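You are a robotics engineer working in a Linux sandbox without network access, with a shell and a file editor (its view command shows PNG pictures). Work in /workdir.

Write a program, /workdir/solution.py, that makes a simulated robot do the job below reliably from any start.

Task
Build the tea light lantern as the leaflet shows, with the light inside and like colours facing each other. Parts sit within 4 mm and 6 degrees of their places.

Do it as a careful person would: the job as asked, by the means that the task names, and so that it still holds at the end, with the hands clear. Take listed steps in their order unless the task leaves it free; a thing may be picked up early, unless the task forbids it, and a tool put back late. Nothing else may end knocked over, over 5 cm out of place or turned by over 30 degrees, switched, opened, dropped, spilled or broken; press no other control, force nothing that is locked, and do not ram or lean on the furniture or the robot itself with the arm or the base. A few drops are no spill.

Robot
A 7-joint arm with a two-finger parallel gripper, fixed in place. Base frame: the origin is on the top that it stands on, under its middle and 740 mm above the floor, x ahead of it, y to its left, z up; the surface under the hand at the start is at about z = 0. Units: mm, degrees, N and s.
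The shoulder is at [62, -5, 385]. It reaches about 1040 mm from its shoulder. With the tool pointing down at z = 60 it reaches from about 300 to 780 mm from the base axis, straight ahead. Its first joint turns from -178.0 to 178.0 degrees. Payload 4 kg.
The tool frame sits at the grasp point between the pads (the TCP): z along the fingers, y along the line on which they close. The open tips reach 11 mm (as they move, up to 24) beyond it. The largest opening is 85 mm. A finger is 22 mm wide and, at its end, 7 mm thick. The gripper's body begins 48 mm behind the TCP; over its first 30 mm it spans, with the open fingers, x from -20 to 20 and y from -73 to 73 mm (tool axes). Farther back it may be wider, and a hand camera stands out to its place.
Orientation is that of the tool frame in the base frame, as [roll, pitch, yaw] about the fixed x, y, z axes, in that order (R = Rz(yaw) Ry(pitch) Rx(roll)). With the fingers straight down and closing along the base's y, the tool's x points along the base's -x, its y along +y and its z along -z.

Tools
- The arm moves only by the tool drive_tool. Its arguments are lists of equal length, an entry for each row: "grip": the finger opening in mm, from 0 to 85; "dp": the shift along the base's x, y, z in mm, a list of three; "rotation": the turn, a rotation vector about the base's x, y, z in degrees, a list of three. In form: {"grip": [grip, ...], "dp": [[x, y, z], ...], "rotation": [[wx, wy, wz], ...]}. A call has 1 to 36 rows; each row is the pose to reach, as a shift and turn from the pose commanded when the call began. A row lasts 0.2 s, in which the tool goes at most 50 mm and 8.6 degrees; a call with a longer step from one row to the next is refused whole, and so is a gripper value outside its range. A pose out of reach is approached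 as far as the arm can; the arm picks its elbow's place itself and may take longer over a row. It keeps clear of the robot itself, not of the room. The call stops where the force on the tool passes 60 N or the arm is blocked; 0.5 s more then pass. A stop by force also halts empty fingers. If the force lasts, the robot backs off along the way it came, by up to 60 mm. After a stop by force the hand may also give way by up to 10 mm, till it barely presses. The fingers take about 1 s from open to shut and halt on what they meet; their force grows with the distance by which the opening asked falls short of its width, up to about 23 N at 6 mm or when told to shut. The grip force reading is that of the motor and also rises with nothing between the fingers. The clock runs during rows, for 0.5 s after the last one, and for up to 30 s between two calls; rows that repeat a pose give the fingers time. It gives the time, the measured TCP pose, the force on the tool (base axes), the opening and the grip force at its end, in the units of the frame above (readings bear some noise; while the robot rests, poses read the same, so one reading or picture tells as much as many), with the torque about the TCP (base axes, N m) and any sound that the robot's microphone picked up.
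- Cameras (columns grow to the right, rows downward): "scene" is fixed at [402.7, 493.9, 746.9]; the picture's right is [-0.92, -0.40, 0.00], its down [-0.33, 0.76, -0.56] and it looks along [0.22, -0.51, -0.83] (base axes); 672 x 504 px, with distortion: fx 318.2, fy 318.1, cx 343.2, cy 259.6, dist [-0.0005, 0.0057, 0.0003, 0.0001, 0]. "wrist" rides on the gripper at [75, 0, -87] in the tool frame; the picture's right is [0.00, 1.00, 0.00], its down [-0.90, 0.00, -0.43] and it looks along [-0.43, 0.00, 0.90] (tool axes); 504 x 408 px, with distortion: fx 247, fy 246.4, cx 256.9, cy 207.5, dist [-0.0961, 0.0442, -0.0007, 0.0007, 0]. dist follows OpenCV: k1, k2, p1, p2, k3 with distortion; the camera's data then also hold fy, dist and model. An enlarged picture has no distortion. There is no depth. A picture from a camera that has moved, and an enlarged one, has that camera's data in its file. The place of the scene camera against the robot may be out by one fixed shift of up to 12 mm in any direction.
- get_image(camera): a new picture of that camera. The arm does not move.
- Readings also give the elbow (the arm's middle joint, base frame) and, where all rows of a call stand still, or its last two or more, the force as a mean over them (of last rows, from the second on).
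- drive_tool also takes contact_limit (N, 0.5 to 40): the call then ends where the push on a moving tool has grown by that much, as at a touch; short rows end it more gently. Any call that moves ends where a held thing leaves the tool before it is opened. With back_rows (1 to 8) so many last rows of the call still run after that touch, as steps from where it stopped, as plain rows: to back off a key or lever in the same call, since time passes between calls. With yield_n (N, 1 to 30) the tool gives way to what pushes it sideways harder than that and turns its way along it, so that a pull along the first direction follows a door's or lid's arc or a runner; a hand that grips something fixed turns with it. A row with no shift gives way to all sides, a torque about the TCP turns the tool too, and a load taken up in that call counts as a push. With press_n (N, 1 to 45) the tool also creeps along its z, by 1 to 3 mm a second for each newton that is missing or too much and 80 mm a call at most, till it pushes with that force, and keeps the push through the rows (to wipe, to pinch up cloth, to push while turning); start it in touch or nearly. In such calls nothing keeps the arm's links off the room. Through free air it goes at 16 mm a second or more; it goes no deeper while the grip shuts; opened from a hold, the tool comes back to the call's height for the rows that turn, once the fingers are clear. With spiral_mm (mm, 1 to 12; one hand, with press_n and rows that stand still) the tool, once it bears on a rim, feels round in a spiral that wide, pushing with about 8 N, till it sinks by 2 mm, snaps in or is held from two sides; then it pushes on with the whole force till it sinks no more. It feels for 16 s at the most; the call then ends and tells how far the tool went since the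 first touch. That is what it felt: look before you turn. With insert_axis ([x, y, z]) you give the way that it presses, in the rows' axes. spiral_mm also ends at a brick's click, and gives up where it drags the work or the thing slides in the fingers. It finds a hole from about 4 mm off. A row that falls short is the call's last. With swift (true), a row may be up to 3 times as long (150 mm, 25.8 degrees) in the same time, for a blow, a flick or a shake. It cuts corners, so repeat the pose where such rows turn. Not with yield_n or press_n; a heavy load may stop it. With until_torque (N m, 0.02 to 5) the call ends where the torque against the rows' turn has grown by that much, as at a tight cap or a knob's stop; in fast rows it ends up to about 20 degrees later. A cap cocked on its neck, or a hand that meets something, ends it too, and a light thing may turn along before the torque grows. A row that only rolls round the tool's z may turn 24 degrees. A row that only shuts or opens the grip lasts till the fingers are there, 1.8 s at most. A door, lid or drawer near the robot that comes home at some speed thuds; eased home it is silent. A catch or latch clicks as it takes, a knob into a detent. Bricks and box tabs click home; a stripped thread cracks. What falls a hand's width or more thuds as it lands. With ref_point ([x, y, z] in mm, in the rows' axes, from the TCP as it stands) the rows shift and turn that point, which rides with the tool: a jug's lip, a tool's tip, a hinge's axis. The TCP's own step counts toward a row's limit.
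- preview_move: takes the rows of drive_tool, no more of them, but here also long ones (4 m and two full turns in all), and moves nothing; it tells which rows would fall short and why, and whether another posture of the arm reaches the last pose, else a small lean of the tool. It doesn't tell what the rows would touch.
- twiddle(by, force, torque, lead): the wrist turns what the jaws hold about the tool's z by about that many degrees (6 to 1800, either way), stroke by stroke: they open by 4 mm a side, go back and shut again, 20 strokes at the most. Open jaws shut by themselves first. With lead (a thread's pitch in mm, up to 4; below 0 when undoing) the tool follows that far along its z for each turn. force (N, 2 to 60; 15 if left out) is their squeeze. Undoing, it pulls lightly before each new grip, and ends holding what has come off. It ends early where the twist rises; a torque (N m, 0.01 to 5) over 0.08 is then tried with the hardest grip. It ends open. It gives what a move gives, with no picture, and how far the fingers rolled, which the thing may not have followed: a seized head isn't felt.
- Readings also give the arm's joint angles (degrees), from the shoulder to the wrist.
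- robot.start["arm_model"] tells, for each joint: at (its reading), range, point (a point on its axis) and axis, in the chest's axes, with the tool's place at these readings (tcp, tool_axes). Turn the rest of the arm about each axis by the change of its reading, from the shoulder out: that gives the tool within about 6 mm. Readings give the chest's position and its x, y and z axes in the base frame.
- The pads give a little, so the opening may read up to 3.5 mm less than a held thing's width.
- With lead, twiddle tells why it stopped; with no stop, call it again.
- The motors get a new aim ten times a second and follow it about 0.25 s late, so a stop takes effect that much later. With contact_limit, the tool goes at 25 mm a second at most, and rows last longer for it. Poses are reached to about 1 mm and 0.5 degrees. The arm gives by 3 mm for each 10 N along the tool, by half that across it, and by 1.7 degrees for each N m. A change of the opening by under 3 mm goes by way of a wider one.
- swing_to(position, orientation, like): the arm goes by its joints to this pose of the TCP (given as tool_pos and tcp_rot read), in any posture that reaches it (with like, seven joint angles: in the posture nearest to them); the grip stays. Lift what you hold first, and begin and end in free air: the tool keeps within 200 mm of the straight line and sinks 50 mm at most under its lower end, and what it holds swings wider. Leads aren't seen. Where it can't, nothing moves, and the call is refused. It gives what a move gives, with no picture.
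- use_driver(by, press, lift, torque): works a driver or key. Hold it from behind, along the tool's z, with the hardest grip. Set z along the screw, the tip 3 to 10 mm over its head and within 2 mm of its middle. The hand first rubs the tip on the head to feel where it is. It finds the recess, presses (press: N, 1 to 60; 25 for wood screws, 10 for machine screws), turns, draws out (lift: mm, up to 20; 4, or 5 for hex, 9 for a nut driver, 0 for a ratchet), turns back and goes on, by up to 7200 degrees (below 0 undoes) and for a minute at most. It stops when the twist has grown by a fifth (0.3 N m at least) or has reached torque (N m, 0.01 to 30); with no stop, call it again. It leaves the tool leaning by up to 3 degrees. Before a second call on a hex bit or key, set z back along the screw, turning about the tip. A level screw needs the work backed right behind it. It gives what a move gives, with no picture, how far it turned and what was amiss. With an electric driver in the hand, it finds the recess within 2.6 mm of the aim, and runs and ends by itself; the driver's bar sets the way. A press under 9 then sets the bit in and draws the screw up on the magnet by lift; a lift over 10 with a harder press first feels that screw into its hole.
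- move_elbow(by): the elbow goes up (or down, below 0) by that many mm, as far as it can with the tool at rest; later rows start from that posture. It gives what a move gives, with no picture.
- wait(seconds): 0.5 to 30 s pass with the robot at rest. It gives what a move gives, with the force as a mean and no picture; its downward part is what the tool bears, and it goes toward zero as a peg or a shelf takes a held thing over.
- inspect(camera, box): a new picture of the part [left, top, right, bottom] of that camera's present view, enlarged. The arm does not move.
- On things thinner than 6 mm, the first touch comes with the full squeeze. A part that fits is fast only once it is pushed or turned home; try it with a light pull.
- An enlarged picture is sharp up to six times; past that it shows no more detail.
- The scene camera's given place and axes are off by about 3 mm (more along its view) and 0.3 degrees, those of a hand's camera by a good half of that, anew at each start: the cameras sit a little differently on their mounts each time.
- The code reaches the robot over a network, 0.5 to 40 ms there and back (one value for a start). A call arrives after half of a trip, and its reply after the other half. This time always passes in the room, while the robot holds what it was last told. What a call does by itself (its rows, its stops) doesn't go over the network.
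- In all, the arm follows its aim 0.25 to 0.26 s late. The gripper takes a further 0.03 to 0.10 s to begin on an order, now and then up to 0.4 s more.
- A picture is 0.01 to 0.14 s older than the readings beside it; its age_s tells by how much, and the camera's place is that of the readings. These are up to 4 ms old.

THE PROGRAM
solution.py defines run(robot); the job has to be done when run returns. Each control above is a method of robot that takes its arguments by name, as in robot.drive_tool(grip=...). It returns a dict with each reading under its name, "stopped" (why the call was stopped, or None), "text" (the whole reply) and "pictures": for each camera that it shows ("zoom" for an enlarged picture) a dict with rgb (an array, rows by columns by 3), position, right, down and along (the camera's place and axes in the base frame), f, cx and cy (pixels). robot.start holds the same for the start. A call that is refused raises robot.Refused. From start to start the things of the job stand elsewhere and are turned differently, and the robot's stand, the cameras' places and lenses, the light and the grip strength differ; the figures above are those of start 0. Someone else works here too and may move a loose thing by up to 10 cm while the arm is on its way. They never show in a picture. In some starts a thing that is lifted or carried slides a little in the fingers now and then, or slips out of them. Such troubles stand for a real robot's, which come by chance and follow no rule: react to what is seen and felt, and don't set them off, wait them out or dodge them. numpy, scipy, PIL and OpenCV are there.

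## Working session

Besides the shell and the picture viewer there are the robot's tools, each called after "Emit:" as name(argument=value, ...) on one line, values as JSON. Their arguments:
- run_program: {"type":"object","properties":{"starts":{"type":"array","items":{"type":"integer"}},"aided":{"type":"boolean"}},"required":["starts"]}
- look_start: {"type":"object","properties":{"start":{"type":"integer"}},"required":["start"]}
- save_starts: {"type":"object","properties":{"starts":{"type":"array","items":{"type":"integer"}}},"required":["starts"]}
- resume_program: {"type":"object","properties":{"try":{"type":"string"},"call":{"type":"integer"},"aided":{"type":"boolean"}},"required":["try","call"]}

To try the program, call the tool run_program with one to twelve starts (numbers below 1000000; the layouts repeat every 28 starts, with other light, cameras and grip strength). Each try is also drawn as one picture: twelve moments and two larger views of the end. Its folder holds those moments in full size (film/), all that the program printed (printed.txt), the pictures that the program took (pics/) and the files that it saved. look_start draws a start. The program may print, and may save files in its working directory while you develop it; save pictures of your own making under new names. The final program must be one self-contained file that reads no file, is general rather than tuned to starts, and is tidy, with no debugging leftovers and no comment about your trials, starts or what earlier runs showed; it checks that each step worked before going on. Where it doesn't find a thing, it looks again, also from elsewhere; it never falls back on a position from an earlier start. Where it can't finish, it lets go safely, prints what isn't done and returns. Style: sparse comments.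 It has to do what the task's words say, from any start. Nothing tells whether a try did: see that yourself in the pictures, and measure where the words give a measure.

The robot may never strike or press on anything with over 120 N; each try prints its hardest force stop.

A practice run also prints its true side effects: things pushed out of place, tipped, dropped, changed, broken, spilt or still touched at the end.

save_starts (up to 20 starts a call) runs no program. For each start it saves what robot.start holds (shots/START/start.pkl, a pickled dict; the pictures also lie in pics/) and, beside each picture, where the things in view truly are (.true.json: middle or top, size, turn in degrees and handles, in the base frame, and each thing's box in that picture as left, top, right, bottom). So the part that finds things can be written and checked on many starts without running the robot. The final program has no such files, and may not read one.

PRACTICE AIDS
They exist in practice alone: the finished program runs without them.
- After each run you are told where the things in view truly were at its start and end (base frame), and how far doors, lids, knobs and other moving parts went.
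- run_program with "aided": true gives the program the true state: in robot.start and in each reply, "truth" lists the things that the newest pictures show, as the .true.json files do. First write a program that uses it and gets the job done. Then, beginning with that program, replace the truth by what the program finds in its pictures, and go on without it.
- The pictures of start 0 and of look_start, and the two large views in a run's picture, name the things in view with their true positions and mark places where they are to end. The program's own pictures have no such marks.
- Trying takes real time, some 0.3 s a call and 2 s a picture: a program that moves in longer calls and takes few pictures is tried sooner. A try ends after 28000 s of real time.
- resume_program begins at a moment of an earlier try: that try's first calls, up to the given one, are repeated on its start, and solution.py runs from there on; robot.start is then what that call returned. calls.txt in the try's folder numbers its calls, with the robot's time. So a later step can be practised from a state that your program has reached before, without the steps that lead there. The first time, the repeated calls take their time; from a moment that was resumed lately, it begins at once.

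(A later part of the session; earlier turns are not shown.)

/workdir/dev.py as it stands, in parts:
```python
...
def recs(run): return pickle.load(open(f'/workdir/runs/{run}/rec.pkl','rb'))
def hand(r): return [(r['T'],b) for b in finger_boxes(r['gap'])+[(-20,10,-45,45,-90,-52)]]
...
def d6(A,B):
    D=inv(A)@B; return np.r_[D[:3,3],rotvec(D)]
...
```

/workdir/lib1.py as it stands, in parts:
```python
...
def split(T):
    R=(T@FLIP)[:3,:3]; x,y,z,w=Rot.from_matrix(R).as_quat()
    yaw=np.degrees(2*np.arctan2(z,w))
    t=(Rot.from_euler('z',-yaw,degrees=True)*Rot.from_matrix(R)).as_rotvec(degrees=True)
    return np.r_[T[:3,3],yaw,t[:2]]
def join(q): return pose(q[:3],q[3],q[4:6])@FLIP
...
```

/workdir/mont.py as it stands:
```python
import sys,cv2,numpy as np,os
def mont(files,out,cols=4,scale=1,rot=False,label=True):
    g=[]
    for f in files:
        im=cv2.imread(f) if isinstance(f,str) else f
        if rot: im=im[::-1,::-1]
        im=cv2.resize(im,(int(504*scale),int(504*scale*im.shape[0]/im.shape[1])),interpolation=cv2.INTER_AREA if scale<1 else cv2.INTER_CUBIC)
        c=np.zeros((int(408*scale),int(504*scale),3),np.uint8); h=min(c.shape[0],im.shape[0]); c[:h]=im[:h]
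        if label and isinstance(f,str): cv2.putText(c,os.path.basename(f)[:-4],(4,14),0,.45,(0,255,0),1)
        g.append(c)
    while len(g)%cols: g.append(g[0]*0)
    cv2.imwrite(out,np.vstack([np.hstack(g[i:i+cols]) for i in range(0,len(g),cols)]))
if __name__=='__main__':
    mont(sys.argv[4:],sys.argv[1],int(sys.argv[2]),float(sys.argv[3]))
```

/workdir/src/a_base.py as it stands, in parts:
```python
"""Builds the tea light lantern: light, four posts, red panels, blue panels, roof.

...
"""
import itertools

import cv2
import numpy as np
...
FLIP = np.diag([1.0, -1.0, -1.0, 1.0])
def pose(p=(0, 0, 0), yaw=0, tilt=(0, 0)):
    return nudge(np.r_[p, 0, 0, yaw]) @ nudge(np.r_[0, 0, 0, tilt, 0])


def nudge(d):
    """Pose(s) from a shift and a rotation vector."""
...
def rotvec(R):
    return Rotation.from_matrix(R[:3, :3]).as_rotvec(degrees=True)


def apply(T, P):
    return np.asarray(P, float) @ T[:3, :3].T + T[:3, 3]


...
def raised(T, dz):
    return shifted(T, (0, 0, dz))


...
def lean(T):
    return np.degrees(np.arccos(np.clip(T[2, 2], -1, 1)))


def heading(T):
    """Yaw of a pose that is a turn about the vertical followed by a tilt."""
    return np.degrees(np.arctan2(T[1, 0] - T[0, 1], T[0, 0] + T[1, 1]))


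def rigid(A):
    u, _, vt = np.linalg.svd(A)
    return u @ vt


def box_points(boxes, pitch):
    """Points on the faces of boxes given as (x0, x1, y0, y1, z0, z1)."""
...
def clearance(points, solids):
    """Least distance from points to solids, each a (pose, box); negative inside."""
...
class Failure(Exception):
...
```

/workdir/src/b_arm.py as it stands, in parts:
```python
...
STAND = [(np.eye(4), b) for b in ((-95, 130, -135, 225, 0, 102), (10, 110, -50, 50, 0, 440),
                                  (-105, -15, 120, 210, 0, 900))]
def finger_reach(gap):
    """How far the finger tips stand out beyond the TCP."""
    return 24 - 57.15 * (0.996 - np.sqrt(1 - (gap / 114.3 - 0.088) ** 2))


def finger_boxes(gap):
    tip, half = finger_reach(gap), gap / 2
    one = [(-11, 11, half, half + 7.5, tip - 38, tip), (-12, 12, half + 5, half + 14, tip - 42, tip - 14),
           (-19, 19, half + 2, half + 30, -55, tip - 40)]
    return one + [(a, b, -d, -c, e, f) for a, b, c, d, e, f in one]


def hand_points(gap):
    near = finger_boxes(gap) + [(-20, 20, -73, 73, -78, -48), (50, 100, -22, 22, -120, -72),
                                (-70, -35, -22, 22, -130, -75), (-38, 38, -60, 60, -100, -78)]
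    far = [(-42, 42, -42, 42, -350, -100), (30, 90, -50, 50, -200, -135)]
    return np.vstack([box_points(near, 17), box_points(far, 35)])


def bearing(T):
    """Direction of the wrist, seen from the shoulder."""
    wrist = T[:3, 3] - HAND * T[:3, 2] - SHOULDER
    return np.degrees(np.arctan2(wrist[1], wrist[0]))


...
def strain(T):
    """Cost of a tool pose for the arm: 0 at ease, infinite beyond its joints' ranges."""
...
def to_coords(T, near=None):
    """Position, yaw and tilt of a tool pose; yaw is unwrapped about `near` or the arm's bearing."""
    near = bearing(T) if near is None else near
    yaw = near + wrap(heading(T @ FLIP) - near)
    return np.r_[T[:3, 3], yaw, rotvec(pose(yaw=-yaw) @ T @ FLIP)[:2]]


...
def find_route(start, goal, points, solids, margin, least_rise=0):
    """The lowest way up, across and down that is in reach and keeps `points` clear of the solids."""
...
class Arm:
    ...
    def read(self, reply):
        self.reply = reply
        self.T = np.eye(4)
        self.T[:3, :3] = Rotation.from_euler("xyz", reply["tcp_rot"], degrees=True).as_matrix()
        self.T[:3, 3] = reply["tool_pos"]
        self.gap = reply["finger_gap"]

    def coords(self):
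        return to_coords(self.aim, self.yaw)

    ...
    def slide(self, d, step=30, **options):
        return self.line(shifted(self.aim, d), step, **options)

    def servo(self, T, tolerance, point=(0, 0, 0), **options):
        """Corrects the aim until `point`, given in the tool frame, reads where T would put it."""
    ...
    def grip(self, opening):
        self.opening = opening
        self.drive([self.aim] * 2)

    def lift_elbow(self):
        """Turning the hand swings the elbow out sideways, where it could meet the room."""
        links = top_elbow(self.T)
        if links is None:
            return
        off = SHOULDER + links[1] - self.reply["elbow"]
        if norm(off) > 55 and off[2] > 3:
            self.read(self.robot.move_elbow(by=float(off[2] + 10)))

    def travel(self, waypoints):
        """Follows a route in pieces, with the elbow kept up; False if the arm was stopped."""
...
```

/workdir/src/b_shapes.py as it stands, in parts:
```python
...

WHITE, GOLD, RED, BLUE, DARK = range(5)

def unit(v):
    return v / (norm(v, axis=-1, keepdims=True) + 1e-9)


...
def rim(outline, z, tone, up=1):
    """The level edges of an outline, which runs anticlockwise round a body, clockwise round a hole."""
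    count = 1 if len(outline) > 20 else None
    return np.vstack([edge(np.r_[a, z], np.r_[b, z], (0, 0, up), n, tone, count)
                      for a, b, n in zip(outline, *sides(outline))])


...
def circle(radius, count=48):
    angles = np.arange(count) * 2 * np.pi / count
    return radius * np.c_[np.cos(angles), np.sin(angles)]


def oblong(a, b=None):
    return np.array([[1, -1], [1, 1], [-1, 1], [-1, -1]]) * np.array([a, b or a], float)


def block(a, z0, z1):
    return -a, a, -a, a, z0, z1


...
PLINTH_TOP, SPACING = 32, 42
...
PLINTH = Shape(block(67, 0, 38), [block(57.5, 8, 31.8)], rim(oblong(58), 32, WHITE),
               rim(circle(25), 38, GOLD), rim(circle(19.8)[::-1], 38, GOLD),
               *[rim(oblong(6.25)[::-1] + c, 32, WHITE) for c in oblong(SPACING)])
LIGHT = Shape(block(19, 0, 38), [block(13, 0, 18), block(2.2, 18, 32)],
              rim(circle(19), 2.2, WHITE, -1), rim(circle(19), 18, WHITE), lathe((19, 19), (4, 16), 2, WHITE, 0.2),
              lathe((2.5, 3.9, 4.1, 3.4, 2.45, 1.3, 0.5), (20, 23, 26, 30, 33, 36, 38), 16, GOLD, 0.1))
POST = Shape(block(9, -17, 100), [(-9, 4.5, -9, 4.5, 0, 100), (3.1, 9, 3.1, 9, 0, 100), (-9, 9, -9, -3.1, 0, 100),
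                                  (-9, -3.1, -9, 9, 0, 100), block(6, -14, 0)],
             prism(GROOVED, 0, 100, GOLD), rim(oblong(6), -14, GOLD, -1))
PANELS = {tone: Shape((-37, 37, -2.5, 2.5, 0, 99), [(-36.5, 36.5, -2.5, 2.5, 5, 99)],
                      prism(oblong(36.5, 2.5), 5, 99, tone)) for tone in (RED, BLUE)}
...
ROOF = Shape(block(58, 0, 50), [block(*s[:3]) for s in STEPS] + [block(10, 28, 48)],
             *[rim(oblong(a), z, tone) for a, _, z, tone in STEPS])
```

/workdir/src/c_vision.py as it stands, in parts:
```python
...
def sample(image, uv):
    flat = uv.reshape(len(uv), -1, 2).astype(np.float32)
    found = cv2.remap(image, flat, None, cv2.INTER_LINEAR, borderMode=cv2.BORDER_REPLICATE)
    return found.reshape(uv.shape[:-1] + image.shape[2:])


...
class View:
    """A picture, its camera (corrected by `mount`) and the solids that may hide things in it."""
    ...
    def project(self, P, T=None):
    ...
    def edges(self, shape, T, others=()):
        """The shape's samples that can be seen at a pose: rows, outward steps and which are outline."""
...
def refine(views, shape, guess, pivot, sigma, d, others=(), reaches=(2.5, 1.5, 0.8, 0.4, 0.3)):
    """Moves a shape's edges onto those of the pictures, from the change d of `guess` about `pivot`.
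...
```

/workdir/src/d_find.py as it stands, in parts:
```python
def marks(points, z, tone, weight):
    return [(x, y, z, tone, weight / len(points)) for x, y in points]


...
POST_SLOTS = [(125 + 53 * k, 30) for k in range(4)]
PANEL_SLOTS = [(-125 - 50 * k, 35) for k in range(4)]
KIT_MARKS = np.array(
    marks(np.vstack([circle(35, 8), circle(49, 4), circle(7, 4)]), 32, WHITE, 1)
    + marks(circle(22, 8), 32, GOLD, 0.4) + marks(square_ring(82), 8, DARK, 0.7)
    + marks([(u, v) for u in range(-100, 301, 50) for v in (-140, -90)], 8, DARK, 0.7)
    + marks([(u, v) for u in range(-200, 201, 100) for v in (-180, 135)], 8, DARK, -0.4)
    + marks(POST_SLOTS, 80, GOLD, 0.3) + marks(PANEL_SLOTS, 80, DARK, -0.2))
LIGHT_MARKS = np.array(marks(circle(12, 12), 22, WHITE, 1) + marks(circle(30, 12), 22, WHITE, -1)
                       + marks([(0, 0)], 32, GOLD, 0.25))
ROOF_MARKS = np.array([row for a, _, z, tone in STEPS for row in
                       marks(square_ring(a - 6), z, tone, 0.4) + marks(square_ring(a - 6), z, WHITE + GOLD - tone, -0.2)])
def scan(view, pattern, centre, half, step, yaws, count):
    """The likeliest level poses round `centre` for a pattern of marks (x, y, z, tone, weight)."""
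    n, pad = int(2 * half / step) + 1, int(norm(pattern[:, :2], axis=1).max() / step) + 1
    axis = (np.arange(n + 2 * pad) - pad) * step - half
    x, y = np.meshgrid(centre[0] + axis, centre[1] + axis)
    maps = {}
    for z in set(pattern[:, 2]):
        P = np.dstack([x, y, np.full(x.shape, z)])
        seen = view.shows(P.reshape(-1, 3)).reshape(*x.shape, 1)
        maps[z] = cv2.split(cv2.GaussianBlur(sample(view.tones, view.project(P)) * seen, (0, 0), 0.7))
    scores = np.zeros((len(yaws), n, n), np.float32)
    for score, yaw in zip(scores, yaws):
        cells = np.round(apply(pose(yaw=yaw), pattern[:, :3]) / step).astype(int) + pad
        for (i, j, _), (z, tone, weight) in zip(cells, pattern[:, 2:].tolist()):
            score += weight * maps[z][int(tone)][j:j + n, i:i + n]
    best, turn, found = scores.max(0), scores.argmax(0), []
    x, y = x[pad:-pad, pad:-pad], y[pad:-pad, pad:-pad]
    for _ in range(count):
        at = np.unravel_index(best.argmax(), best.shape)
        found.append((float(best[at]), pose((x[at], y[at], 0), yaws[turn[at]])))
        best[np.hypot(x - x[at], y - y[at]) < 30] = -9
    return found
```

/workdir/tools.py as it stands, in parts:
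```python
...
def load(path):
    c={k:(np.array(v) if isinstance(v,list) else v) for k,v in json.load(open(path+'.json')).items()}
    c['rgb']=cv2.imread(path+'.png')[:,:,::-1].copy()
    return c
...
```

```bash
cd /workdir; cat > t9.py <<'E'
from dev import *
import json
def fixed(K): return STAND+[(K,(-67,67,-67,67,0,38)),(K,(108,302,14,46,0,28)),(K,(-288,-112,-12,82,0,24)),(K@pose((0,-192,0),0,(31,0)),(-330,330,-60,0,0,315)),(K,(-900,900,-600,-415,0,1500))]
for d in sorted(glob.glob('/workdir/shots/*'),key=lambda d:int(d.split('/')[-1])):
    s=pickle.load(open(d+'/start.pkl','rb')); tr=json.load(open(glob.glob(d+'/pics/*scene.true.json')[0])); tr=tr['things'] if isinstance(tr,dict) else tr
    g=lambda n:next((t for t in tr if n in t['name']),None)
    v=View(s['pictures']['scene']); t0=time.time()
    F=scan(v,KIT_MARKS,(300,0),650,5,range(0,360,5),3); t1=time.time()
    K=F[0][1]; o=d[-2:]+' eye %s'%apply(inv(K),v.T[:3,3]); v.screens=fixed(K)
    for n,M,Y in (('roof',ROOF_MARKS,range(0,90,6)),('tea light',LIGHT_MARKS,[0])):
        F=scan(v,M,K[:3,3],500,3,Y,5); t=g(n)
        if t is None: o+=' | none'; continue
        k=int(np.argmin([norm(f[1][:2,3]-t['centre'][:2]) for f in F]))
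        o+=' | #%d %s %s'%(k,apply(inv(K),t['centre']).round(),np.array([f[0] for f in F[:3]]))
        if k: o+=str(apply(inv(K),F[0][1][:3,3]).round())
        v.screens.append((F[0][1],block(62,0,30)))
    print(o,'%.1f'%(time.time()-t1))
for run in ('010_start1','010_start9','010_start27','010_start8'):
    R=recs(run)
    for r in R:
        if r['tag'] not in('over','lost'): continue
        v=View(r['pic'],screens=hand(r)); F=scan(v,KIT_MARKS,r['K'][:3,3],60,3,range(0,360,3),2); K=F[0][1]
        o=run+r['tag']+str(d6(r['K'],K))+str(np.array([f[0] for f in F])); v.screens+=fixed(K); tr=r['truth']
        for n,M,Y in (('roof',ROOF_MARKS,range(0,90,3)),('tea light',LIGHT_MARKS,[0])):
            F=scan(v,M,K[:3,3],450,2.5,Y,5); t=g(n)
            if t is None: o+=' | none %.2f'%F[0][0]; continue
            k=int(np.argmin([norm(f[1][:2,3]-t['centre'][:2]) for f in F]))
            o+=' | #%d %s %s'%(k,(F[k][1][:2,3]-t['centre'][:2]).round(),np.array([f[0] for f in F[:3]]))
            v.screens.append((F[0][1],block(62,0,30)))
        print(o)
E
python t9.py
```

```text
/0 eye [ 102.3 -238.9  746.9] | #0 [-250. -114.   33.] [1.19 0.78 0.76] | #0 [381. -70.  19.] [0.75 0.35 0.32] 2.4
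/1 eye [-154.2  314.6  746.2] | #0 [-190.  -95.   33.] [1.21 0.74 0.68] | #2 [209. -10.  27.] [0.52 0.42 0.42][-119. -194.    0.] 2.4
/2 eye [-452.2  463.3  747.9] | #0 [-258. -117.   33.] [1.32 0.91 0.71] | #3 [ 41. 101.  27.] [0.65 0.58 0.57][-200. -191.    0.] 2.3
/3 eye [-101.3  454.5  586.2] | #0 [-179.  -92.   33.] [1.04 0.68 0.65] | #0 [237.  75.  27.] [0.67 0.6  0.54] 2.6
/4 eye [-337.9  314.5  589. ] | #0 [-200.  -95.   33.] [1.28 0.8  0.75] | #4 [202. -97.  27.] [0.65 0.6  0.6 ][-212. -191.    0.] 2.4
/5 eye [  3.7 164.4 744.9] | #0 [-231.  -93.   33.] [1.28 0.8  0.78] | #0 [209. -63.  27.] [0.61 0.56 0.49] 2.5
/6 eye [-146.2  306.7  586. ] | #0 [-144. -116.   33.] [1.25 0.86 0.71] | #0 [150.  86.  27.] [0.6  0.59 0.52] 2.2
/8 eye [  57.2 -131.1  745.9] | #0 [-210.  -98.   33.] [1.12 0.72 0.63] | #0 [ -22. -154.   27.] [0.48 0.4  0.4 ] 2.5
/9 eye [-333.4  407.7  589.9] | #0 [-241.  -85.   33.] [1.25 0.8  0.71] | #1 [ 13. 125.  25.] [0.67 0.63 0.59][-122. -191.    0.] 2.2
10 eye [-157.7  324.6  586.6] | #1 [-190.  -85.   33.] [1.18 0.77 0.71][-188. -104.    0.] | #3 [-92. -84.  27.] [0.73 0.61 0.56][-194. -188.    0.] 2.4
11 eye [-146.6  454.4  591.5] | #0 [-231. -109.   33.] [1.1  0.74 0.6 ] | #2 [-30. -97.  27.] [0.69 0.68 0.62][-194. -191.    0.] 2.4
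12 eye [-320.9  559.9  590.8] | #0 [-195.  -81.   33.] [1.1  0.69 0.68] | #2 [219. 102.  27.] [0.61 0.57 0.57][-188. -191.    0.] 2.3
13 eye [-457.5  418.7  747. ] | #0 [-174. -116.   33.] [1.02 0.66 0.65] | #1 [ 30. -95.  27.] [0.62 0.56 0.48][ -89. -191.    0.] 2.3
14 eye [104.9 765.  750.2] | #2 [-242.  -88.   33.] [0.88 0.54 0.53][-256. -103.    0.] | #1 [-42. -84.  27.] [0.58 0.56 0.54][-196. -190.    0.] 2.3
15 eye [-400.2  453.9  747.7] | #0 [-235. -113.   33.] [1.2  0.8  0.63] | #4 [  45. -134.   27.] [0.63 0.54 0.49][-188. -191.    0.] 2.4
16 eye [-327.3  359.8  749.3] | #0 [-221. -100.   33.] [1.26 0.79 0.75] | #3 [179. -29.  27.] [0.58 0.54 0.49][-476. -401.    0.] 2.4
17 eye [-389.4  560.5  592.2] | #0 [-275. -103.   33.] [1.05 0.66 0.63] | #1 [-48. -90.  27.] [0.66 0.58 0.52][-206. -191.    0.] 2.4
18 eye [-152.1  417.1  748.3] | #0 [-190.  -90.   33.] [1.19 0.78 0.67] | #0 [103. 141.  23.] [0.63 0.55 0.47] 2.4
19 eye [-502.1  504.9  751.1] | #0 [-230.  -97.   33.] [1.12 0.68 0.65] | #3 [ 86. 101.  27.] [0.6  0.56 0.56][-185. -188.    0.] 2.3
20 eye [-455.3  523.6  747.8] | #1 [-256.  -75.   33.] [1.05 0.66 0.66][-251.  -95.    0.] | #4 [ 120. -114.   27.] [0.67 0.56 0.54][-209. -191.    0.] 2.4
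21 eye [-291.   311.9  589. ] | #0 [-247. -103.   33.] [1.27 0.86 0.68] | #3 [-98. -98.  27.] [0.54 0.53 0.52][-380. -401.    0.] 2.4
22 eye [-288.5  461.3  588.8] | #0 [-276.  -95.   33.] [1.1  0.68 0.65] | #0 [147. 138.  23.] [0.65 0.58 0.55] 1.9
23 eye [ 106.3 -227.2  745.3] | #0 [-231.  -74.   33.] [1.22 0.78 0.75] | #0 [160. -69.  27.] [0.59 0.36 0.36] 2.3
24 eye [ 103.  -236.2  745.7] | #0 [-188.  -86.   33.] [1.04 0.68 0.66] | #0 [340. -26.  23.] [0.54 0.36 0.36] 2.2
25 eye [-155.7  459.8  586. ] | #0 [-166.  -98.   33.] [1.15 0.78 0.76] | #1 [232. -83.  27.] [0.6  0.58 0.55][-152. -194.    0.] 2.4
26 eye [183.9 901.8 751.2] | #0 [-199.  -48.   33.] [0.53 0.49 0.42] | #0 [120.  99.  27.] [0.55 0.46 0.45] 2.5
27 eye [-144.3  462.5  587.5] | #0 [-180.  -95.   33.] [0.85 0.6  0.56] | #3 [217. -33.  27.] [0.67 0.55 0.55][-122. -191.    0.] 2.3
010_start1over[3. 0. 0. 0. 0. 0.][2.46 2.15] | #0 [-2. -2.] [1.3  0.82 0.82] | #0 [ 4. -2.] [0.73 0.5  0.42]
010_start1over[ 3.  0.  0.  0.  0. -3.][2.39 1.99] | #0 [-2. -5.] [1.28 0.81 0.75] | #0 [ 6. -2.] [0.69 0.43 0.42]
010_start1over[0. 0. 0. 0. 0. 0.][2.57 2.11] | #0 [-8. -5.] [1.28 0.85 0.8 ] | #0 [ 4. -2.] [0.67 0.49 0.39]
010_start1lost[ 6.  3.  0.  0.  0. -3.][1.89 1.76] | #2 [ 24. -30.] [0.4  0.34 0.33] | #1 [-86.  -7.] [0.47 0.44 0.43]
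010_start9over[ 0. -3.  0.  0.  0.  0.][2.36 2.03] | #0 [-6. -8.] [1.35 0.87 0.81] | #0 [-3. -0.] [0.62 0.48 0.43]
010_start9over[ 0. -3.  0.  0.  0.  3.][2.35 1.96] | #0 [-4. -8.] [1.36 0.84 0.81] | #0 [-3. -0.] [0.73 0.56 0.51]
010_start9over[-3. -3.  0.  0.  0.  0.][2.46 2.  ] | #0 [-10.  -8.] [1.32 0.91 0.72] | #0 [-1. -0.] [0.68 0.52 0.43]
010_start9lost[  51.   -3.    0.   -0.   -0. -141.][1.37 1.29] | #2 [110. 117.] [0.36 0.34 0.33] | #0 [-4. -1.] [0.74 0.71 0.46]
010_start27over[6. 3. 0. 0. 0. 0.][2.45 2.19] | #0 [-2. -2.] [1.28 0.82 0.81] | #0 [4. 1.] [0.64 0.56 0.5 ]
010_start27over[ 3.  3.  0.  0.  0. -3.][2.38 2.  ] | #0 [ 0. -2.] [1.25 0.78 0.7 ] | #0 [6. 1.] [0.64 0.58 0.45]
010_start27over[0. 3. 0. 0. 0. 0.][2.57 2.12] | #0 [-5. -2.] [1.25 0.83 0.79] | #0 [3. 1.] [0.73 0.6  0.52]
010_start27lost[  12.   -6.    0.   -0.   -0. -171.][1.58 1.44] | #3 [-58. 116.] [0.51 0.46 0.45] | #3 [114. -38.] [0.6  0.45 0.4 ]
010_start8over[-6.  0.  0.  0.  0. -0.][2.4  2.04] | #0 [-5.  4.] [1.34 0.87 0.74] | #0 [-4.  2.] [0.72 0.47 0.39]
010_start8over[ 0.  0.  0.  0.  0. -3.][2.37 1.98] | #0 [-5.  2.] [1.32 0.83 0.66] | #0 [-4.  0.] [0.71 0.52 0.49]
010_start8over[ 0. -3.  0.  0.  0. -0.][2.51 2.03] | #0 [-5.  5.] [1.29 0.88 0.8 ] | #0 [-2.  0.] [0.75 0.53 0.49]
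```

```bash
cd /workdir; python - <<'E'
s=open('src/b_shapes.py').read()
s=s.replace("WHITE, GOLD, RED, BLUE, DARK = range(5)","WHITE, GOLD, RED, BLUE, DARK, HIDDEN = range(6)")
open('src/b_shapes.py','w').write(s)
s=open('src/d_find.py').read()
s=s.replace("+ marks([(0, 0)], 32, GOLD, 0.25))","+ marks(circle(30, 12), 22, HIDDEN, -0.6) + marks([(0, 0)], 32, GOLD, 0.25))")
s=s.replace("""        maps[z] = cv2.split(cv2.GaussianBlur(sample(view.tones, view.project(P)) * seen, (0, 0), 0.7))
""","""        layers = np.dstack([sample(view.tones, view.project(P)) * seen, ~seen])
        maps[z] = cv2.split(cv2.GaussianBlur(layers, (0, 0), 0.7))
""")
open('src/d_find.py','w').write(s)
s=open('src/b_arm.py').read()
s=s.replace("if norm(off) > 55 and","if norm(off) > 75 and")
open('src/b_arm.py','w').write(s)
s=open('src/a_base.py').read()
s=s.replace("import itertools\n","import itertools\nfrom dataclasses import dataclass\n")
s=s.replace('''def rigid(A):''','''def apart(A, B, point=(0, 0, 0)):
    """Distance at a point and angle between two poses."""
    return norm(apply(A, point) - apply(B, point)), norm(rotvec(inv(A) @ B))


def rigid(A):''')
open('src/a_base.py','w').write(s)
E
cat > src/e_job.py <<'E'


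# ---------------------------------------------------------------- the job

GROUND = [(-900, 900, -600, 600, -50, 0), (-320, 320, -165, 115, -50, 8)]
RACKS = [(108, 302, 14, 46, 0, 27.5), (-288, -112, -12, 82, 0, 24)]
WALL = (-900, 900, -600, -415, 0, 1500)
LEAFLET = pose((0, -192, 0), 0, (31, 0)), (-330, 330, -60, 0, 0, 315)
PALM = (-20, 10, -45, 45, -90, -52)
PITCHES = range(-45, 46, 5)
HOPS = 1.6 * np.array([(0, 0), (0, 0), (0, 1), (0, -1), (1, 0), (-1, 0), (1, 1), (-1, -1), (1, -1), (-1, 1)])


def flat_grasps(yaws, z):
    """Costs and tool poses, in a part's frame, that take it by two flat faces."""
    return [(0.6 * abs(pitch), pose((0, 0, z), yaw, (0, pitch)) @ FLIP) for yaw in yaws for pitch in PITCHES]


def round_grasps(width, *levels):
    """Grasps of a short cylinder, with the lower corner of the finger tips at one of the levels."""
    return [(0.6 * abs(pitch) + 6 * (z - levels[0]),
             pose((0, 0, z), yaw, (0, pitch)) @ FLIP @ pose((-np.clip(0.35 * pitch, -7, 7), 0, -finger_reach(width))))
            for yaw in range(0, 360, 15) for pitch in PITCHES for z in levels]


@dataclass
class Kind:
    width: float  # between the fingers
    opening: float
    grasps: list
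    turns: tuple  # yaws at which it fits its seat
    entry: float  # how far it goes into its seat
    slack: float  # how far it may slide in the fingers
    loose: tuple  # uncertainty of its pose when it stands
    held: tuple  # and when it is held
    marks: np.ndarray = None


LIGHT_KIND = Kind(38, 60, round_grasps(38, 5, 9), tuple(range(0, 360, 45)), 6, 4,
                  (3, 3, 3, 7, 7, 0.01), (2, 0.4, 3, 1, 5, 0.01), LIGHT_MARKS)
POST_KIND = Kind(18, 40, flat_grasps((0, 90, 180, 270), 79), (0,), 17, 10,
                 (1.5, 1.5, 1, 1, 1, 1.5), (1, 0.4, 12, 0.4, 2, 0.5))
PANEL_KIND = Kind(5, 25, flat_grasps((0, 180), 79), (0, 180), 100, 10,
                  (2, 1.5, 1, 1.5, 0.5, 1), (1.5, 0.4, 14, 0.4, 2.5, 0.4))
ROOF_KIND = Kind(20, 45, round_grasps(20, 33), (0, 90, 180, 270), 8, 5,
                 (3, 3, 1, 1, 1, 3), (2, 0.5, 3, 1, 4, 4), ROOF_MARKS)


@dataclass(eq=False)
class Part:
    name: str
    kind: Kind
    shape: Shape
    T: np.ndarray = None
    seat: np.ndarray = None  # on the plinth
    done: bool = False

    def corners(self, margin, below=0):
        box = np.array(self.shape.bounds) + (-margin, margin, -margin, margin, -margin - below, margin)
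        return box_points([box], 500)

    def middle(self):
        return 0, 0, sum(self.shape.bounds[4:]) / 2


def grip_frame(T):
    """At the TCP, with y along the closing line and x level."""
    x = unit(np.cross(T[:3, 1], (0, 0, 1)))
    F = T.copy()
    F[:3, 0], F[:3, 2] = x, np.cross(x, T[:3, 1])
    return F


class Job:
    def __init__(self, robot):
        self.robot, self.arm = robot, Arm(robot)
        self.eye = View(robot.start["pictures"]["wrist"])
        self.camera = inv(self.arm.T) @ self.eye.given
        self.mount = np.zeros(6)
        self.kit = self.plinth = None
        self.parts = []
        self.held = self.in_hand = self.origin = None

    # -------------------------------------------- the room

    def neighbours(self, part):
        return [other for other in self.parts if other is not part and other.T is not None]

    def solids(self, but=None):
        if self.kit is None:
            return STAND
        return (STAND + [(self.kit, box) for box in RACKS + [WALL]] + [(self.kit @ LEAFLET[0], LEAFLET[1])]
                + [(self.plinth, PLINTH.bounds)] + [(part.T, part.shape.bounds) for part in self.neighbours(but)])

    def cover(self, but=None):
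        """What may hide a part's edges."""
        return ([(self.kit, box) for box in RACKS] + [(self.plinth, box) for box in PLINTH.boxes]
                + [(part.T, box) for part in self.neighbours(but) for box in part.shape.boxes])

    def go(self, T):
        """Takes the hand, and what it holds, over everything to a pose."""
        arm, points = self.arm, hand_points(max(self.arm.opening, self.arm.gap))
        if self.held:
            box = np.array(self.held.shape.bounds) - (0, 0, 0, 0, 12, 0)
            points = np.vstack([points, apply(self.in_hand, box_points([box], 15))])
        for margin in (12, 8, 4):
            route = find_route(arm.coords(), to_coords(T), points, self.solids(self.held), margin)
            if route is None:
                continue
            arm.lift_elbow()
            if arm.travel(route) or self.held and not self.holding():
                return arm.lift_elbow()
            arm.slide((0, 0, 40))
        raise Failure("the hand found no way")

    def hover(self, spot, distance, yaw):
        """Points the hand at a spot from above, as nearly at this yaw as is easy."""
        radial, points, solids = bearing(pose(spot) @ FLIP), hand_points(self.arm.opening), self.solids()
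        options = []
        for tilt, turn in itertools.product(range(-45, 46, 15), range(-180, 180, 45)):
            T = pose(spot, radial, (0, tilt)) @ pose((0, 0, distance), yaw + turn - radial) @ FLIP
            options.append((strain(T) + abs(tilt) + 20 * abs(np.sin(np.radians(turn))) + abs(turn) / 40, T))
        for cost, T in sorted(options, key=lambda option: option[0]):
            if cost < np.inf and clearance(apply(T, points), solids) > 25:
                self.go(T)
                return True
        return False

    # -------------------------------------------- looking

    def view(self, points=None):
        """A picture of the hand's camera, enlarged round some points."""
        arm, size = self.arm, self.eye.size
        if points is None:
            picture = self.robot.get_image(camera="wrist")["pictures"]["wrist"]
        else:
            uv = self.eye.project(points, arm.T @ self.camera)
            half = size / 2 * np.clip((np.ptp(uv, axis=0) / size).max(), 1 / 6, 1)
            middle = np.clip((uv.min(0) + uv.max(0)) / 2, half, size - half)
            box = np.r_[middle - half, middle + half].tolist()
            picture = self.robot.inspect(camera="wrist", box=box)["pictures"]["zoom"]
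        return View(picture, self.mount, [(arm.T, box) for box in finger_boxes(arm.gap) + [PALM]])

    def scene(self):
        return View(self.robot.get_image(camera="scene")["pictures"]["scene"])

    def plinth_view(self):
        return self.view(apply(self.plinth, np.c_[oblong(68), [PLINTH_TOP] * 4]))

    def see(self, part, guess, widen=1):
        """Measures a standing part near a guess; False if it isn't there."""
        view = self.view(apply(guess, part.corners(10 * widen)))
        T, found = locate([view], part.shape, guess, widen * np.array(part.kind.loose), others=self.cover(part))
        if found < 0.6:
            return False
        part.T = pose(T[:3, 3], heading(T)) if part.kind is LIGHT_KIND and lean(T) < 5 else T
        return True

    def see_plinth(self):
        """The plinth has some play in its holder."""
        others = [(part.T, box) for part in self.neighbours(None) for box in part.shape.boxes]
        T, found = locate([self.plinth_view()], PLINTH, self.plinth, (0.7, 0.7, 0.1, 0.02, 0.02, 0.5), None, others, 1)
        if found > 0.5:
            self.plinth = T

    def find_kit(self):
        arm = self.arm
        start = arm.coords()
        high = np.r_[start[:2], 380, start[3:]]
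        for twist in (100, 0, -100):
            side = np.sign(start[3] - bearing(arm.T))
            arm.travel([arm.coords(), np.r_[high[:3], arm.coords()[3:]], np.r_[high[:3], bearing(arm.T) + side * twist, 0, 0]])
            for look in (self.scene, self.view):
                for score, guess in scan(look(), KIT_MARKS, (300, 0), 650, 5, range(0, 360, 5), 2):
                    self.kit = self.plinth = guess
                    if score > 1.7 and self.hover(guess[:3, 3], 350, heading(guess) + 90) and self.confirm_kit():
                        return
        self.kit = self.plinth = None
        raise Failure("the plinth was not found")

    def confirm_kit(self):
        self.plinth = scan(self.view(), KIT_MARKS, self.kit[:3, 3], 45, 3, range(0, 360, 3), 1)[0][1]
        self.plinth, found = locate([self.plinth_view()], PLINTH, self.plinth, (4, 4, 2, 0.1, 0.1, 2.5))
        self.kit = self.plinth = pose(self.plinth[:3, 3] * (1, 1, 0), heading(self.plinth))
        return found > 0.6

    def calibrate(self):
        """Finds the plinth and the camera's mount together, from pictures taken all round."""
        views = [self.plinth_view()]
        middle = self.kit[:3, 3]
        radial = bearing(self.kit @ FLIP)
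        for out, z, turn, tilt in ((0, 230, -80, 0), (60, 190, -30, 15), (-60, 190, 30, -15), (0, 130, 90, 0),
                                   (0, 130, -90, 0)):
            self.go(pose(apply(pose(middle, radial), (out, 0, z)), radial + turn, (0, tilt)) @ FLIP)
            views.append(self.plinth_view())
        sigma = np.array([5, 5, 0.3, 0.1, 0.1, 2, 2, 2, 2, 0.3, 0.3, 0.3])
        d, _, found = refine(views, PLINTH, self.kit, self.kit, sigma, np.zeros(12),
                             reaches=(5, 4, 3, 2, 1, 0.5, 0.3, 0.3))
        if found < 0.7:
            raise Failure("the plinth could not be measured")
        T = self.kit @ nudge(d[:6])
        self.kit = self.plinth = pose(T[:3, 3], heading(T))
        self.mount = d[6:]

    def read_panels(self, panels):
        """Tells the red panels from the blue ones by their top edges."""
        tops = np.array([apply(part.T, [(x, 0, 99) for x in range(-30, 31, 5)]) for part in panels])
        for turn in (90, 0, 45):
            self.hover(tops.mean((0, 1)), 200, heading(self.kit) + turn)
            view = self.view(np.vstack([apply(part.T, part.corners(5)) for part in panels]))
            found = sample(view.tones, view.project(tops)).mean(1)
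            redness = found[:, RED] - found[:, BLUE]
            if sum(redness > 0.25) == sum(redness < -0.25) == 2:
                for part, red in zip(panels, redness > 0):
                    part.name, part.shape = ("red panel", PANELS[RED]) if red else ("blue panel", PANELS[BLUE])
                return
        raise Failure("two red and two blue panels were not found")

    def lookouts(self, part):
        """Places to look at for a part, the likeliest first."""
        if part.T is not None:
            yield part.T[:3, 3] * (1, 1, 0), 260
        yield self.kit[:3, 3], 350
        for guess in self.guesses(part, self.scene(), self.kit[:3, 3], 2):
            yield guess[:3, 3], 260
        for spot in ((280, 0, 0), (-280, 0, 0), (0, 220, 0), (0, -60, 0)):
            yield apply(self.kit, spot), 300

    def guesses(self, part, view, spot, count):
        if part.kind.marks is None:
            return [part.T]
        view.screens += self.solids(part)
        yaws, z = ([0], 4) if part.kind is LIGHT_KIND else (range(0, 90, 4), 8)
        return [raised(T, z) for _, T in scan(view, part.kind.marks, spot, 500, 3, yaws, count)]

    def search(self, part):
        for count, (spot, distance) in enumerate(self.lookouts(part)):
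            if self.hover(spot, distance, heading(self.kit) + 90):
                if any(self.see(part, guess, 1.5) for guess in self.guesses(part, self.view(), spot, 3)):
                    return
        raise Failure(f"the {part.name} was not found")

    # -------------------------------------------- handling

    def options(self, part, seat):
        """Grasps and goals in reach, the easiest first."""
        kind, found = part.kind, []
        goals = [self.plinth @ seat @ pose(yaw=turn) for turn in kind.turns]
        for cost, grasp in kind.grasps:
            cost += strain(part.T @ grasp) + strain(raised(part.T @ grasp, 85))
            if cost < np.inf:
                found += [(cost + strain(goal @ grasp) + strain(raised(goal @ grasp, kind.entry + 40)), grasp, goal)
                          for goal in goals]
        return sorted(found, key=lambda option: option[0])

    def plan(self, part):
        """The cost, grasp and goal that leave the arm most at ease and the hand most room."""
        kind, solids = part.kind, self.solids(part)
        points, tips = hand_points(kind.opening), box_points(finger_boxes(kind.width), 17)
        ground = [(self.kit, box) for box in GROUND]
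        best = np.inf, None, None
        for cost, grasp, goal in self.options(part, part.seat):
            if cost >= best[0]:
                break
            G = part.T @ grasp
            room = clearance(apply(G, points), solids), clearance(apply(goal @ grasp, points[points[:, 2] < 0]), solids)
            cost += sum(0.3 * max(0, 12 - r) ** 2 + 40 * max(0, 2 - r) for r in room)
            cost += 40 * max(0, 1.5 - clearance(apply(G, np.vstack([points, tips])), ground))
            if cost < best[0]:
                best = cost, grasp, goal
        return best

    def assign(self, parts, seats):
        if len(parts) > 1:
            costs = np.array([[min([np.inf] + [option[0] for option in self.options(part, seat)]) for seat in seats]
                              for part in parts])
            order = min(itertools.permutations(range(len(seats))), key=lambda order: np.trace(costs[:, order]))
            seats = [seats[k] for k in order]
        for part, seat in zip(parts, seats):
            part.seat = seat

    def approach(self, part):
        """Brings the open fingers round a part; returns its grasp and goal."""
        arm = self.arm
        for _ in range(8):
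            _, grasp, goal = self.plan(part)
            if grasp is None:
                raise Failure(f"the {part.name} is out of reach")
            arm.opening, planned = part.kind.opening, part.T
            self.go(raised(planned @ grasp, 85))
            if not self.see(part, planned):
                self.search(part)
                continue
            if max(apart(planned, part.T)) > 8:
                continue
            down = (arm.servo(part.T @ pose((0, 0, 50)) @ grasp, 0.6, contact_limit=5)
                    and arm.slide(-48 * part.T[:3, 2], 5, contact_limit=5))
            if (down and self.see(part, part.T) and apart(arm.T, part.T @ grasp)[0] < 7
                    and arm.servo(part.T @ grasp, 0.7, contact_limit=5)):
                return grasp, goal
            arm.slide(60 * planned[:3, 2])
        raise Failure(f"the fingers did not get round the {part.name}")

    def holding(self):
        return self.arm.opening + 2.5 < self.arm.gap < self.held.kind.width + 3

    def gauge(self):
        """Measures how the part sits in the fingers; False if it has gone."""
        arm, part = self.arm, self.held
        guess = arm.T @ self.in_hand
        if not self.holding():
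            return False
        view = self.view(apply(guess, part.corners(8, 2 * part.kind.slack)))
        T, found = locate([view], part.shape, guess, part.kind.held, grip_frame(arm.T), self.cover(part))
        if found > 0.6:
            self.in_hand = inv(arm.T) @ T
        return True

    def take(self, part, grasp):
        """Grips and lifts a part; False if it did not come up well held."""
        arm = self.arm
        arm.grip(max(part.kind.width - 8, 0))
        off = inv(part.T @ grasp) @ arm.T
        gripped = inv(grasp @ nudge(np.r_[off[:3, 3], rotvec(off)] * (1, 0, 1, 0, 1, 0)))
        self.held, self.in_hand, self.origin = part, gripped, part.T
        if self.holding():
            arm.slide((0, 0, 45), 10)
        return self.gauge() and apart(self.in_hand, gripped, part.middle())[0] < part.kind.slack

    def lower(self, goal, entry):
        """Feels the held part home, lifting and shifting it when it lands on a rim."""
        arm = self.arm

        def left():
            return (arm.T @ self.in_hand)[2, 3] - goal[2, 3]

        for hop in HOPS:
            above = raised(goal @ pose(np.r_[hop, 0]), entry + 4)
            if arm.servo(above @ inv(self.in_hand), 0.35, self.in_hand[:3, 3], contact_limit=5):
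                if arm.slide((0, 0, -min(left() + 2, 12)), 1.5, contact_limit=4) and entry > 8:
                    arm.slide((0, 0, -left() - 2), 5, contact_limit=7)
            for force in (7, 10, 14, None):
                if not self.gauge():
                    return False
                if left() < 2.5:
                    return True
                if force is None or left() > entry - 2 and force > 7:
                    break
                arm.slide((0, 0, -left() - 2), 2 if left() < 20 else 4, contact_limit=force)
            arm.slide((0, 0, entry + 5 - left()), 8)
            if not self.gauge():
                return False
        return False

    def carry(self, goal, entry):
        """Takes the held part to a place and seats it there."""
        if apart(self.arm.T @ self.in_hand, goal)[0] > 70 or goal is not self.origin:
            self.go(raised(goal, entry + 28) @ inv(self.in_hand))
        return self.gauge() and self.lower(goal, entry)

    def release(self):
        arm, part = self.arm, self.held
        part.T = arm.T @ self.in_hand if self.holding() else self.origin
        self.held = None
        arm.grip(part.kind.width + 16)
        arm.slide((0, 0, 80))

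    def put_back(self):
        """Returns the held part to where it was taken from."""
        if self.holding():
            depth = 0 if self.held.kind.marks is not None else 17
            if not self.carry(self.origin, depth) and self.holding():
                self.arm.slide((0, 0, -60), 3, contact_limit=4)
        self.release()

    def seated(self, part, goal):
        self.see_plinth()
        goal = min((self.plinth @ part.seat @ pose(yaw=turn) for turn in part.kind.turns),
                   key=lambda T: apart(T, goal)[1])
        if not self.see(part, goal, 1.5):
            self.search(part)
        distance, angle = apart(part.T, goal, part.middle())
        return distance < 3.5 and angle < 5

    def fit(self, part):
        for _ in range(6):
            grasp, goal = self.approach(part)
            if self.take(part, grasp) and self.carry(goal, part.kind.entry):
                self.release()
                if self.seated(part, goal):
                    part.T, part.done = goal, True
                    return
            else:
                self.put_back()
        raise Failure(f"the {part.name} would not go in")

    def build(self):
        self.find_kit()
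        posts = [Part("post", POST_KIND, POST, self.kit @ pose((*slot, 28))) for slot in POST_SLOTS]
        panels = [Part("panel", PANEL_KIND, PANELS[RED], self.kit @ pose((*slot, 8), 90)) for slot in PANEL_SLOTS]
        light, roof = Part("tea light", LIGHT_KIND, LIGHT), Part("roof", ROOF_KIND, ROOF)
        self.parts = [light, *posts, *panels, roof]
        rough = self.kit
        self.calibrate()
        for part in posts + panels:
            part.T = self.kit @ inv(rough) @ part.T
        self.read_panels(panels)
        self.search(roof)
        self.search(light)

        def seats(x, y, *turns):
            return [pose(yaw=turn) @ pose((x, y, PLINTH_TOP)) for turn in turns]

        stages = [([light], seats(0, 0, 0)),
                  (posts, seats(-SPACING, -SPACING, 0, 90, 180, 270)),
                  ([part for part in panels if part.shape is PANELS[RED]], seats(0, -SPACING, 0, 180)),
                  ([part for part in panels if part.shape is PANELS[BLUE]], seats(0, -SPACING, 90, 270)),
                  ([roof], [pose((0, 0, PLINTH_TOP + 100 - ROOF_KIND.entry))])]
        for parts, places in stages:
            self.assign(parts, places)
            while len(parts) > 1:
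                parts = sorted(parts, key=lambda part: -self.plan(part)[0])
                self.fit(parts.pop())
            self.fit(parts[0])

    def leave(self):
        """Sets down what is still held and takes the hand clear."""
        if self.held:
            try:
                self.put_back()
            except Failure:
                self.arm.slide((0, 0, -400), 5, contact_limit=4)
                self.release()
        self.arm.slide((0, 0, max(0, 280 - self.arm.T[2, 3])))


def run(robot):
    job = Job(robot)
    try:
        job.build()
        print("The lantern is built.")
    except (Failure, robot.Refused) as problem:
        missing = ", ".join(part.name for part in job.parts if not part.done) or "all parts"
        print(f"Stopped: {problem}. Not in place: {missing}.")
    job.leave()
E
cat > src/z_debug.py <<'E'


import pickle, sys, time as _time
np.set_printoptions(precision=2, suppress=True, linewidth=220)
REC = []; LAST = {}
def _things(o):
    t = o.get('truth')
    return t['things'] if isinstance(t, dict) else t
class _Spy:
    def __init__(s, r): s._r = r; s.start = r.start; s.Refused = r.Refused
    def __getattr__(s, n):
        f = getattr(s._r, n)
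        def g(**k):
            o = f(**k)
            if n in ('inspect', 'get_image'): LAST['truth'] = _things(o)
            if 'time' in o: LAST['time'] = o['time']
            return o
        return g
_drive = Arm.drive
def _d(s, poses, **k):
    r = _drive(s, poses, **k); o = s.reply
    print('    %.1f' % o['time'], sys._getframe(1).f_code.co_name, s.aim[:3, 3], 'err', s.T[:3, 3] - s.aim[:3, 3], 'F', o.get('mean force', o['contact_force']), 'g', o['finger_gap'], k.get('contact_limit', ''), np.round(o['joint angles']).astype(int), 'el', np.round(o['elbow']).astype(int), ('STOP ' + o['stopped'][:60]) if o['stopped'] else '' if r else 'SHORT', [l for l in o['text'].split('\n') if l[:5] in ('heard', 'out o')] or '')
    return r
Arm.drive = _d
_locate = locate
def locate(views, shape, guess, sigma, pivot=None, others=(), tries=5):
    T, q = _locate(views, shape, guess, sigma, pivot, others, tries)
    name = {id(PLINTH): 'plinth', id(LIGHT): 'tea light', id(POST): 'post', id(ROOF): 'roof', id(PANELS[RED]): 'red', id(PANELS[BLUE]): 'blue'}[id(shape)]
    mid = (0, 0, 23 if name == 'plinth' else sum(shape.bounds[4:]) / 2); c = apply(T, mid)
    L = [t for t in LAST.get('truth') or [] if name in t['name']]
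    t = min(L, key=lambda t: norm(t['centre'] - c)) if L else None
    tag = sys._getframe(1).f_code.co_name + '<' + sys._getframe(2).f_code.co_name
    print('  @%d' % len(REC), LAST.get('time'), name, tag, 'q %.2f' % q, c, 'yaw %.1f tilt %.1f' % (heading(T), lean(T)), 'moved', c - apply(guess, mid), *(('ERR', c - t['centre'], t['yaw'], t['tilt']) if t else ()))
    REC.append(dict(tag=name + ' ' + tag, pic=views[0].lens, screens=views[0].screens, mount=JOB.mount, name=name, guess=guess, sigma=sigma, pivot=pivot, others=others, T=T, q=q, truth=t))
    return T, q
def _wrap(name):
    f = getattr(Job, name)
    def g(s, *a, **k):
        print('#', name, *[x.name for x in a if isinstance(x, Part)], LAST.get('time'))
        r = f(s, *a, **k)
        if isinstance(r, (bool, np.bool_)) and not r: print('# FALSE', name)
        if name == 'approach': print('# grasp', to_coords(a[0].T @ r[0]), to_coords(r[1] @ r[0]))
        if name == 'calibrate': print('# kit', s.kit[:3, 3], heading(s.kit), s.mount)
        return r
    setattr(Job, name, g)
for _n in 'find_kit confirm_kit calibrate read_panels search approach take carry lower put_back seated fit leave'.split(): _wrap(_n)
_init = Job.__init__
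def _i(s, robot):
    global JOB
    JOB = s; _init(s, robot)
Job.__init__ = _i
_run = run
def run(robot):
    try: _run(_Spy(robot))
    finally:
        for r in REC: r['pic'] = dict(r['pic'], rgb=cv2.imencode('.png', r['pic']['rgb'])[1])
        pickle.dump(REC, open('rec.pkl', 'wb')); print('\n' * 60)
E
cat > mk.sh <<'E'
cd /workdir; cat src/a_base.py src/b_arm.py src/b_shapes.py src/c_vision.py src/d_find.py src/e_job.py > final.py
if [ "$1" = final ]; then cp final.py solution.py; else cat final.py src/z_debug.py > solution.py; fi
python -c "import solution" && wc -l solution.py
E
sh mk.sh; python - <<'E'
import final as f, numpy as np
for p in (-30,30):
    c,g=[x for x in f.round_grasps(38,5) if abs(f.rotvec(x[1]@f.FLIP)-[0,p,0]).max()<.1][0]
    print(p,f.apply(g,[(-11,0,f.finger_reach(38)),(11,0,f.finger_reach(38))]).round(1))
E
df -h /workdir | tail -1; du -sh runs
```

```text
1121 solution.py
-30 [[-3.5  0.   3. ]
 [15.6  0.  14. ]]
30 [[-15.6   0.   14. ]
 [  3.5   0.    3. ]]
/dev/vda        252G  1.8G   80G   3% /
296M	runs
```

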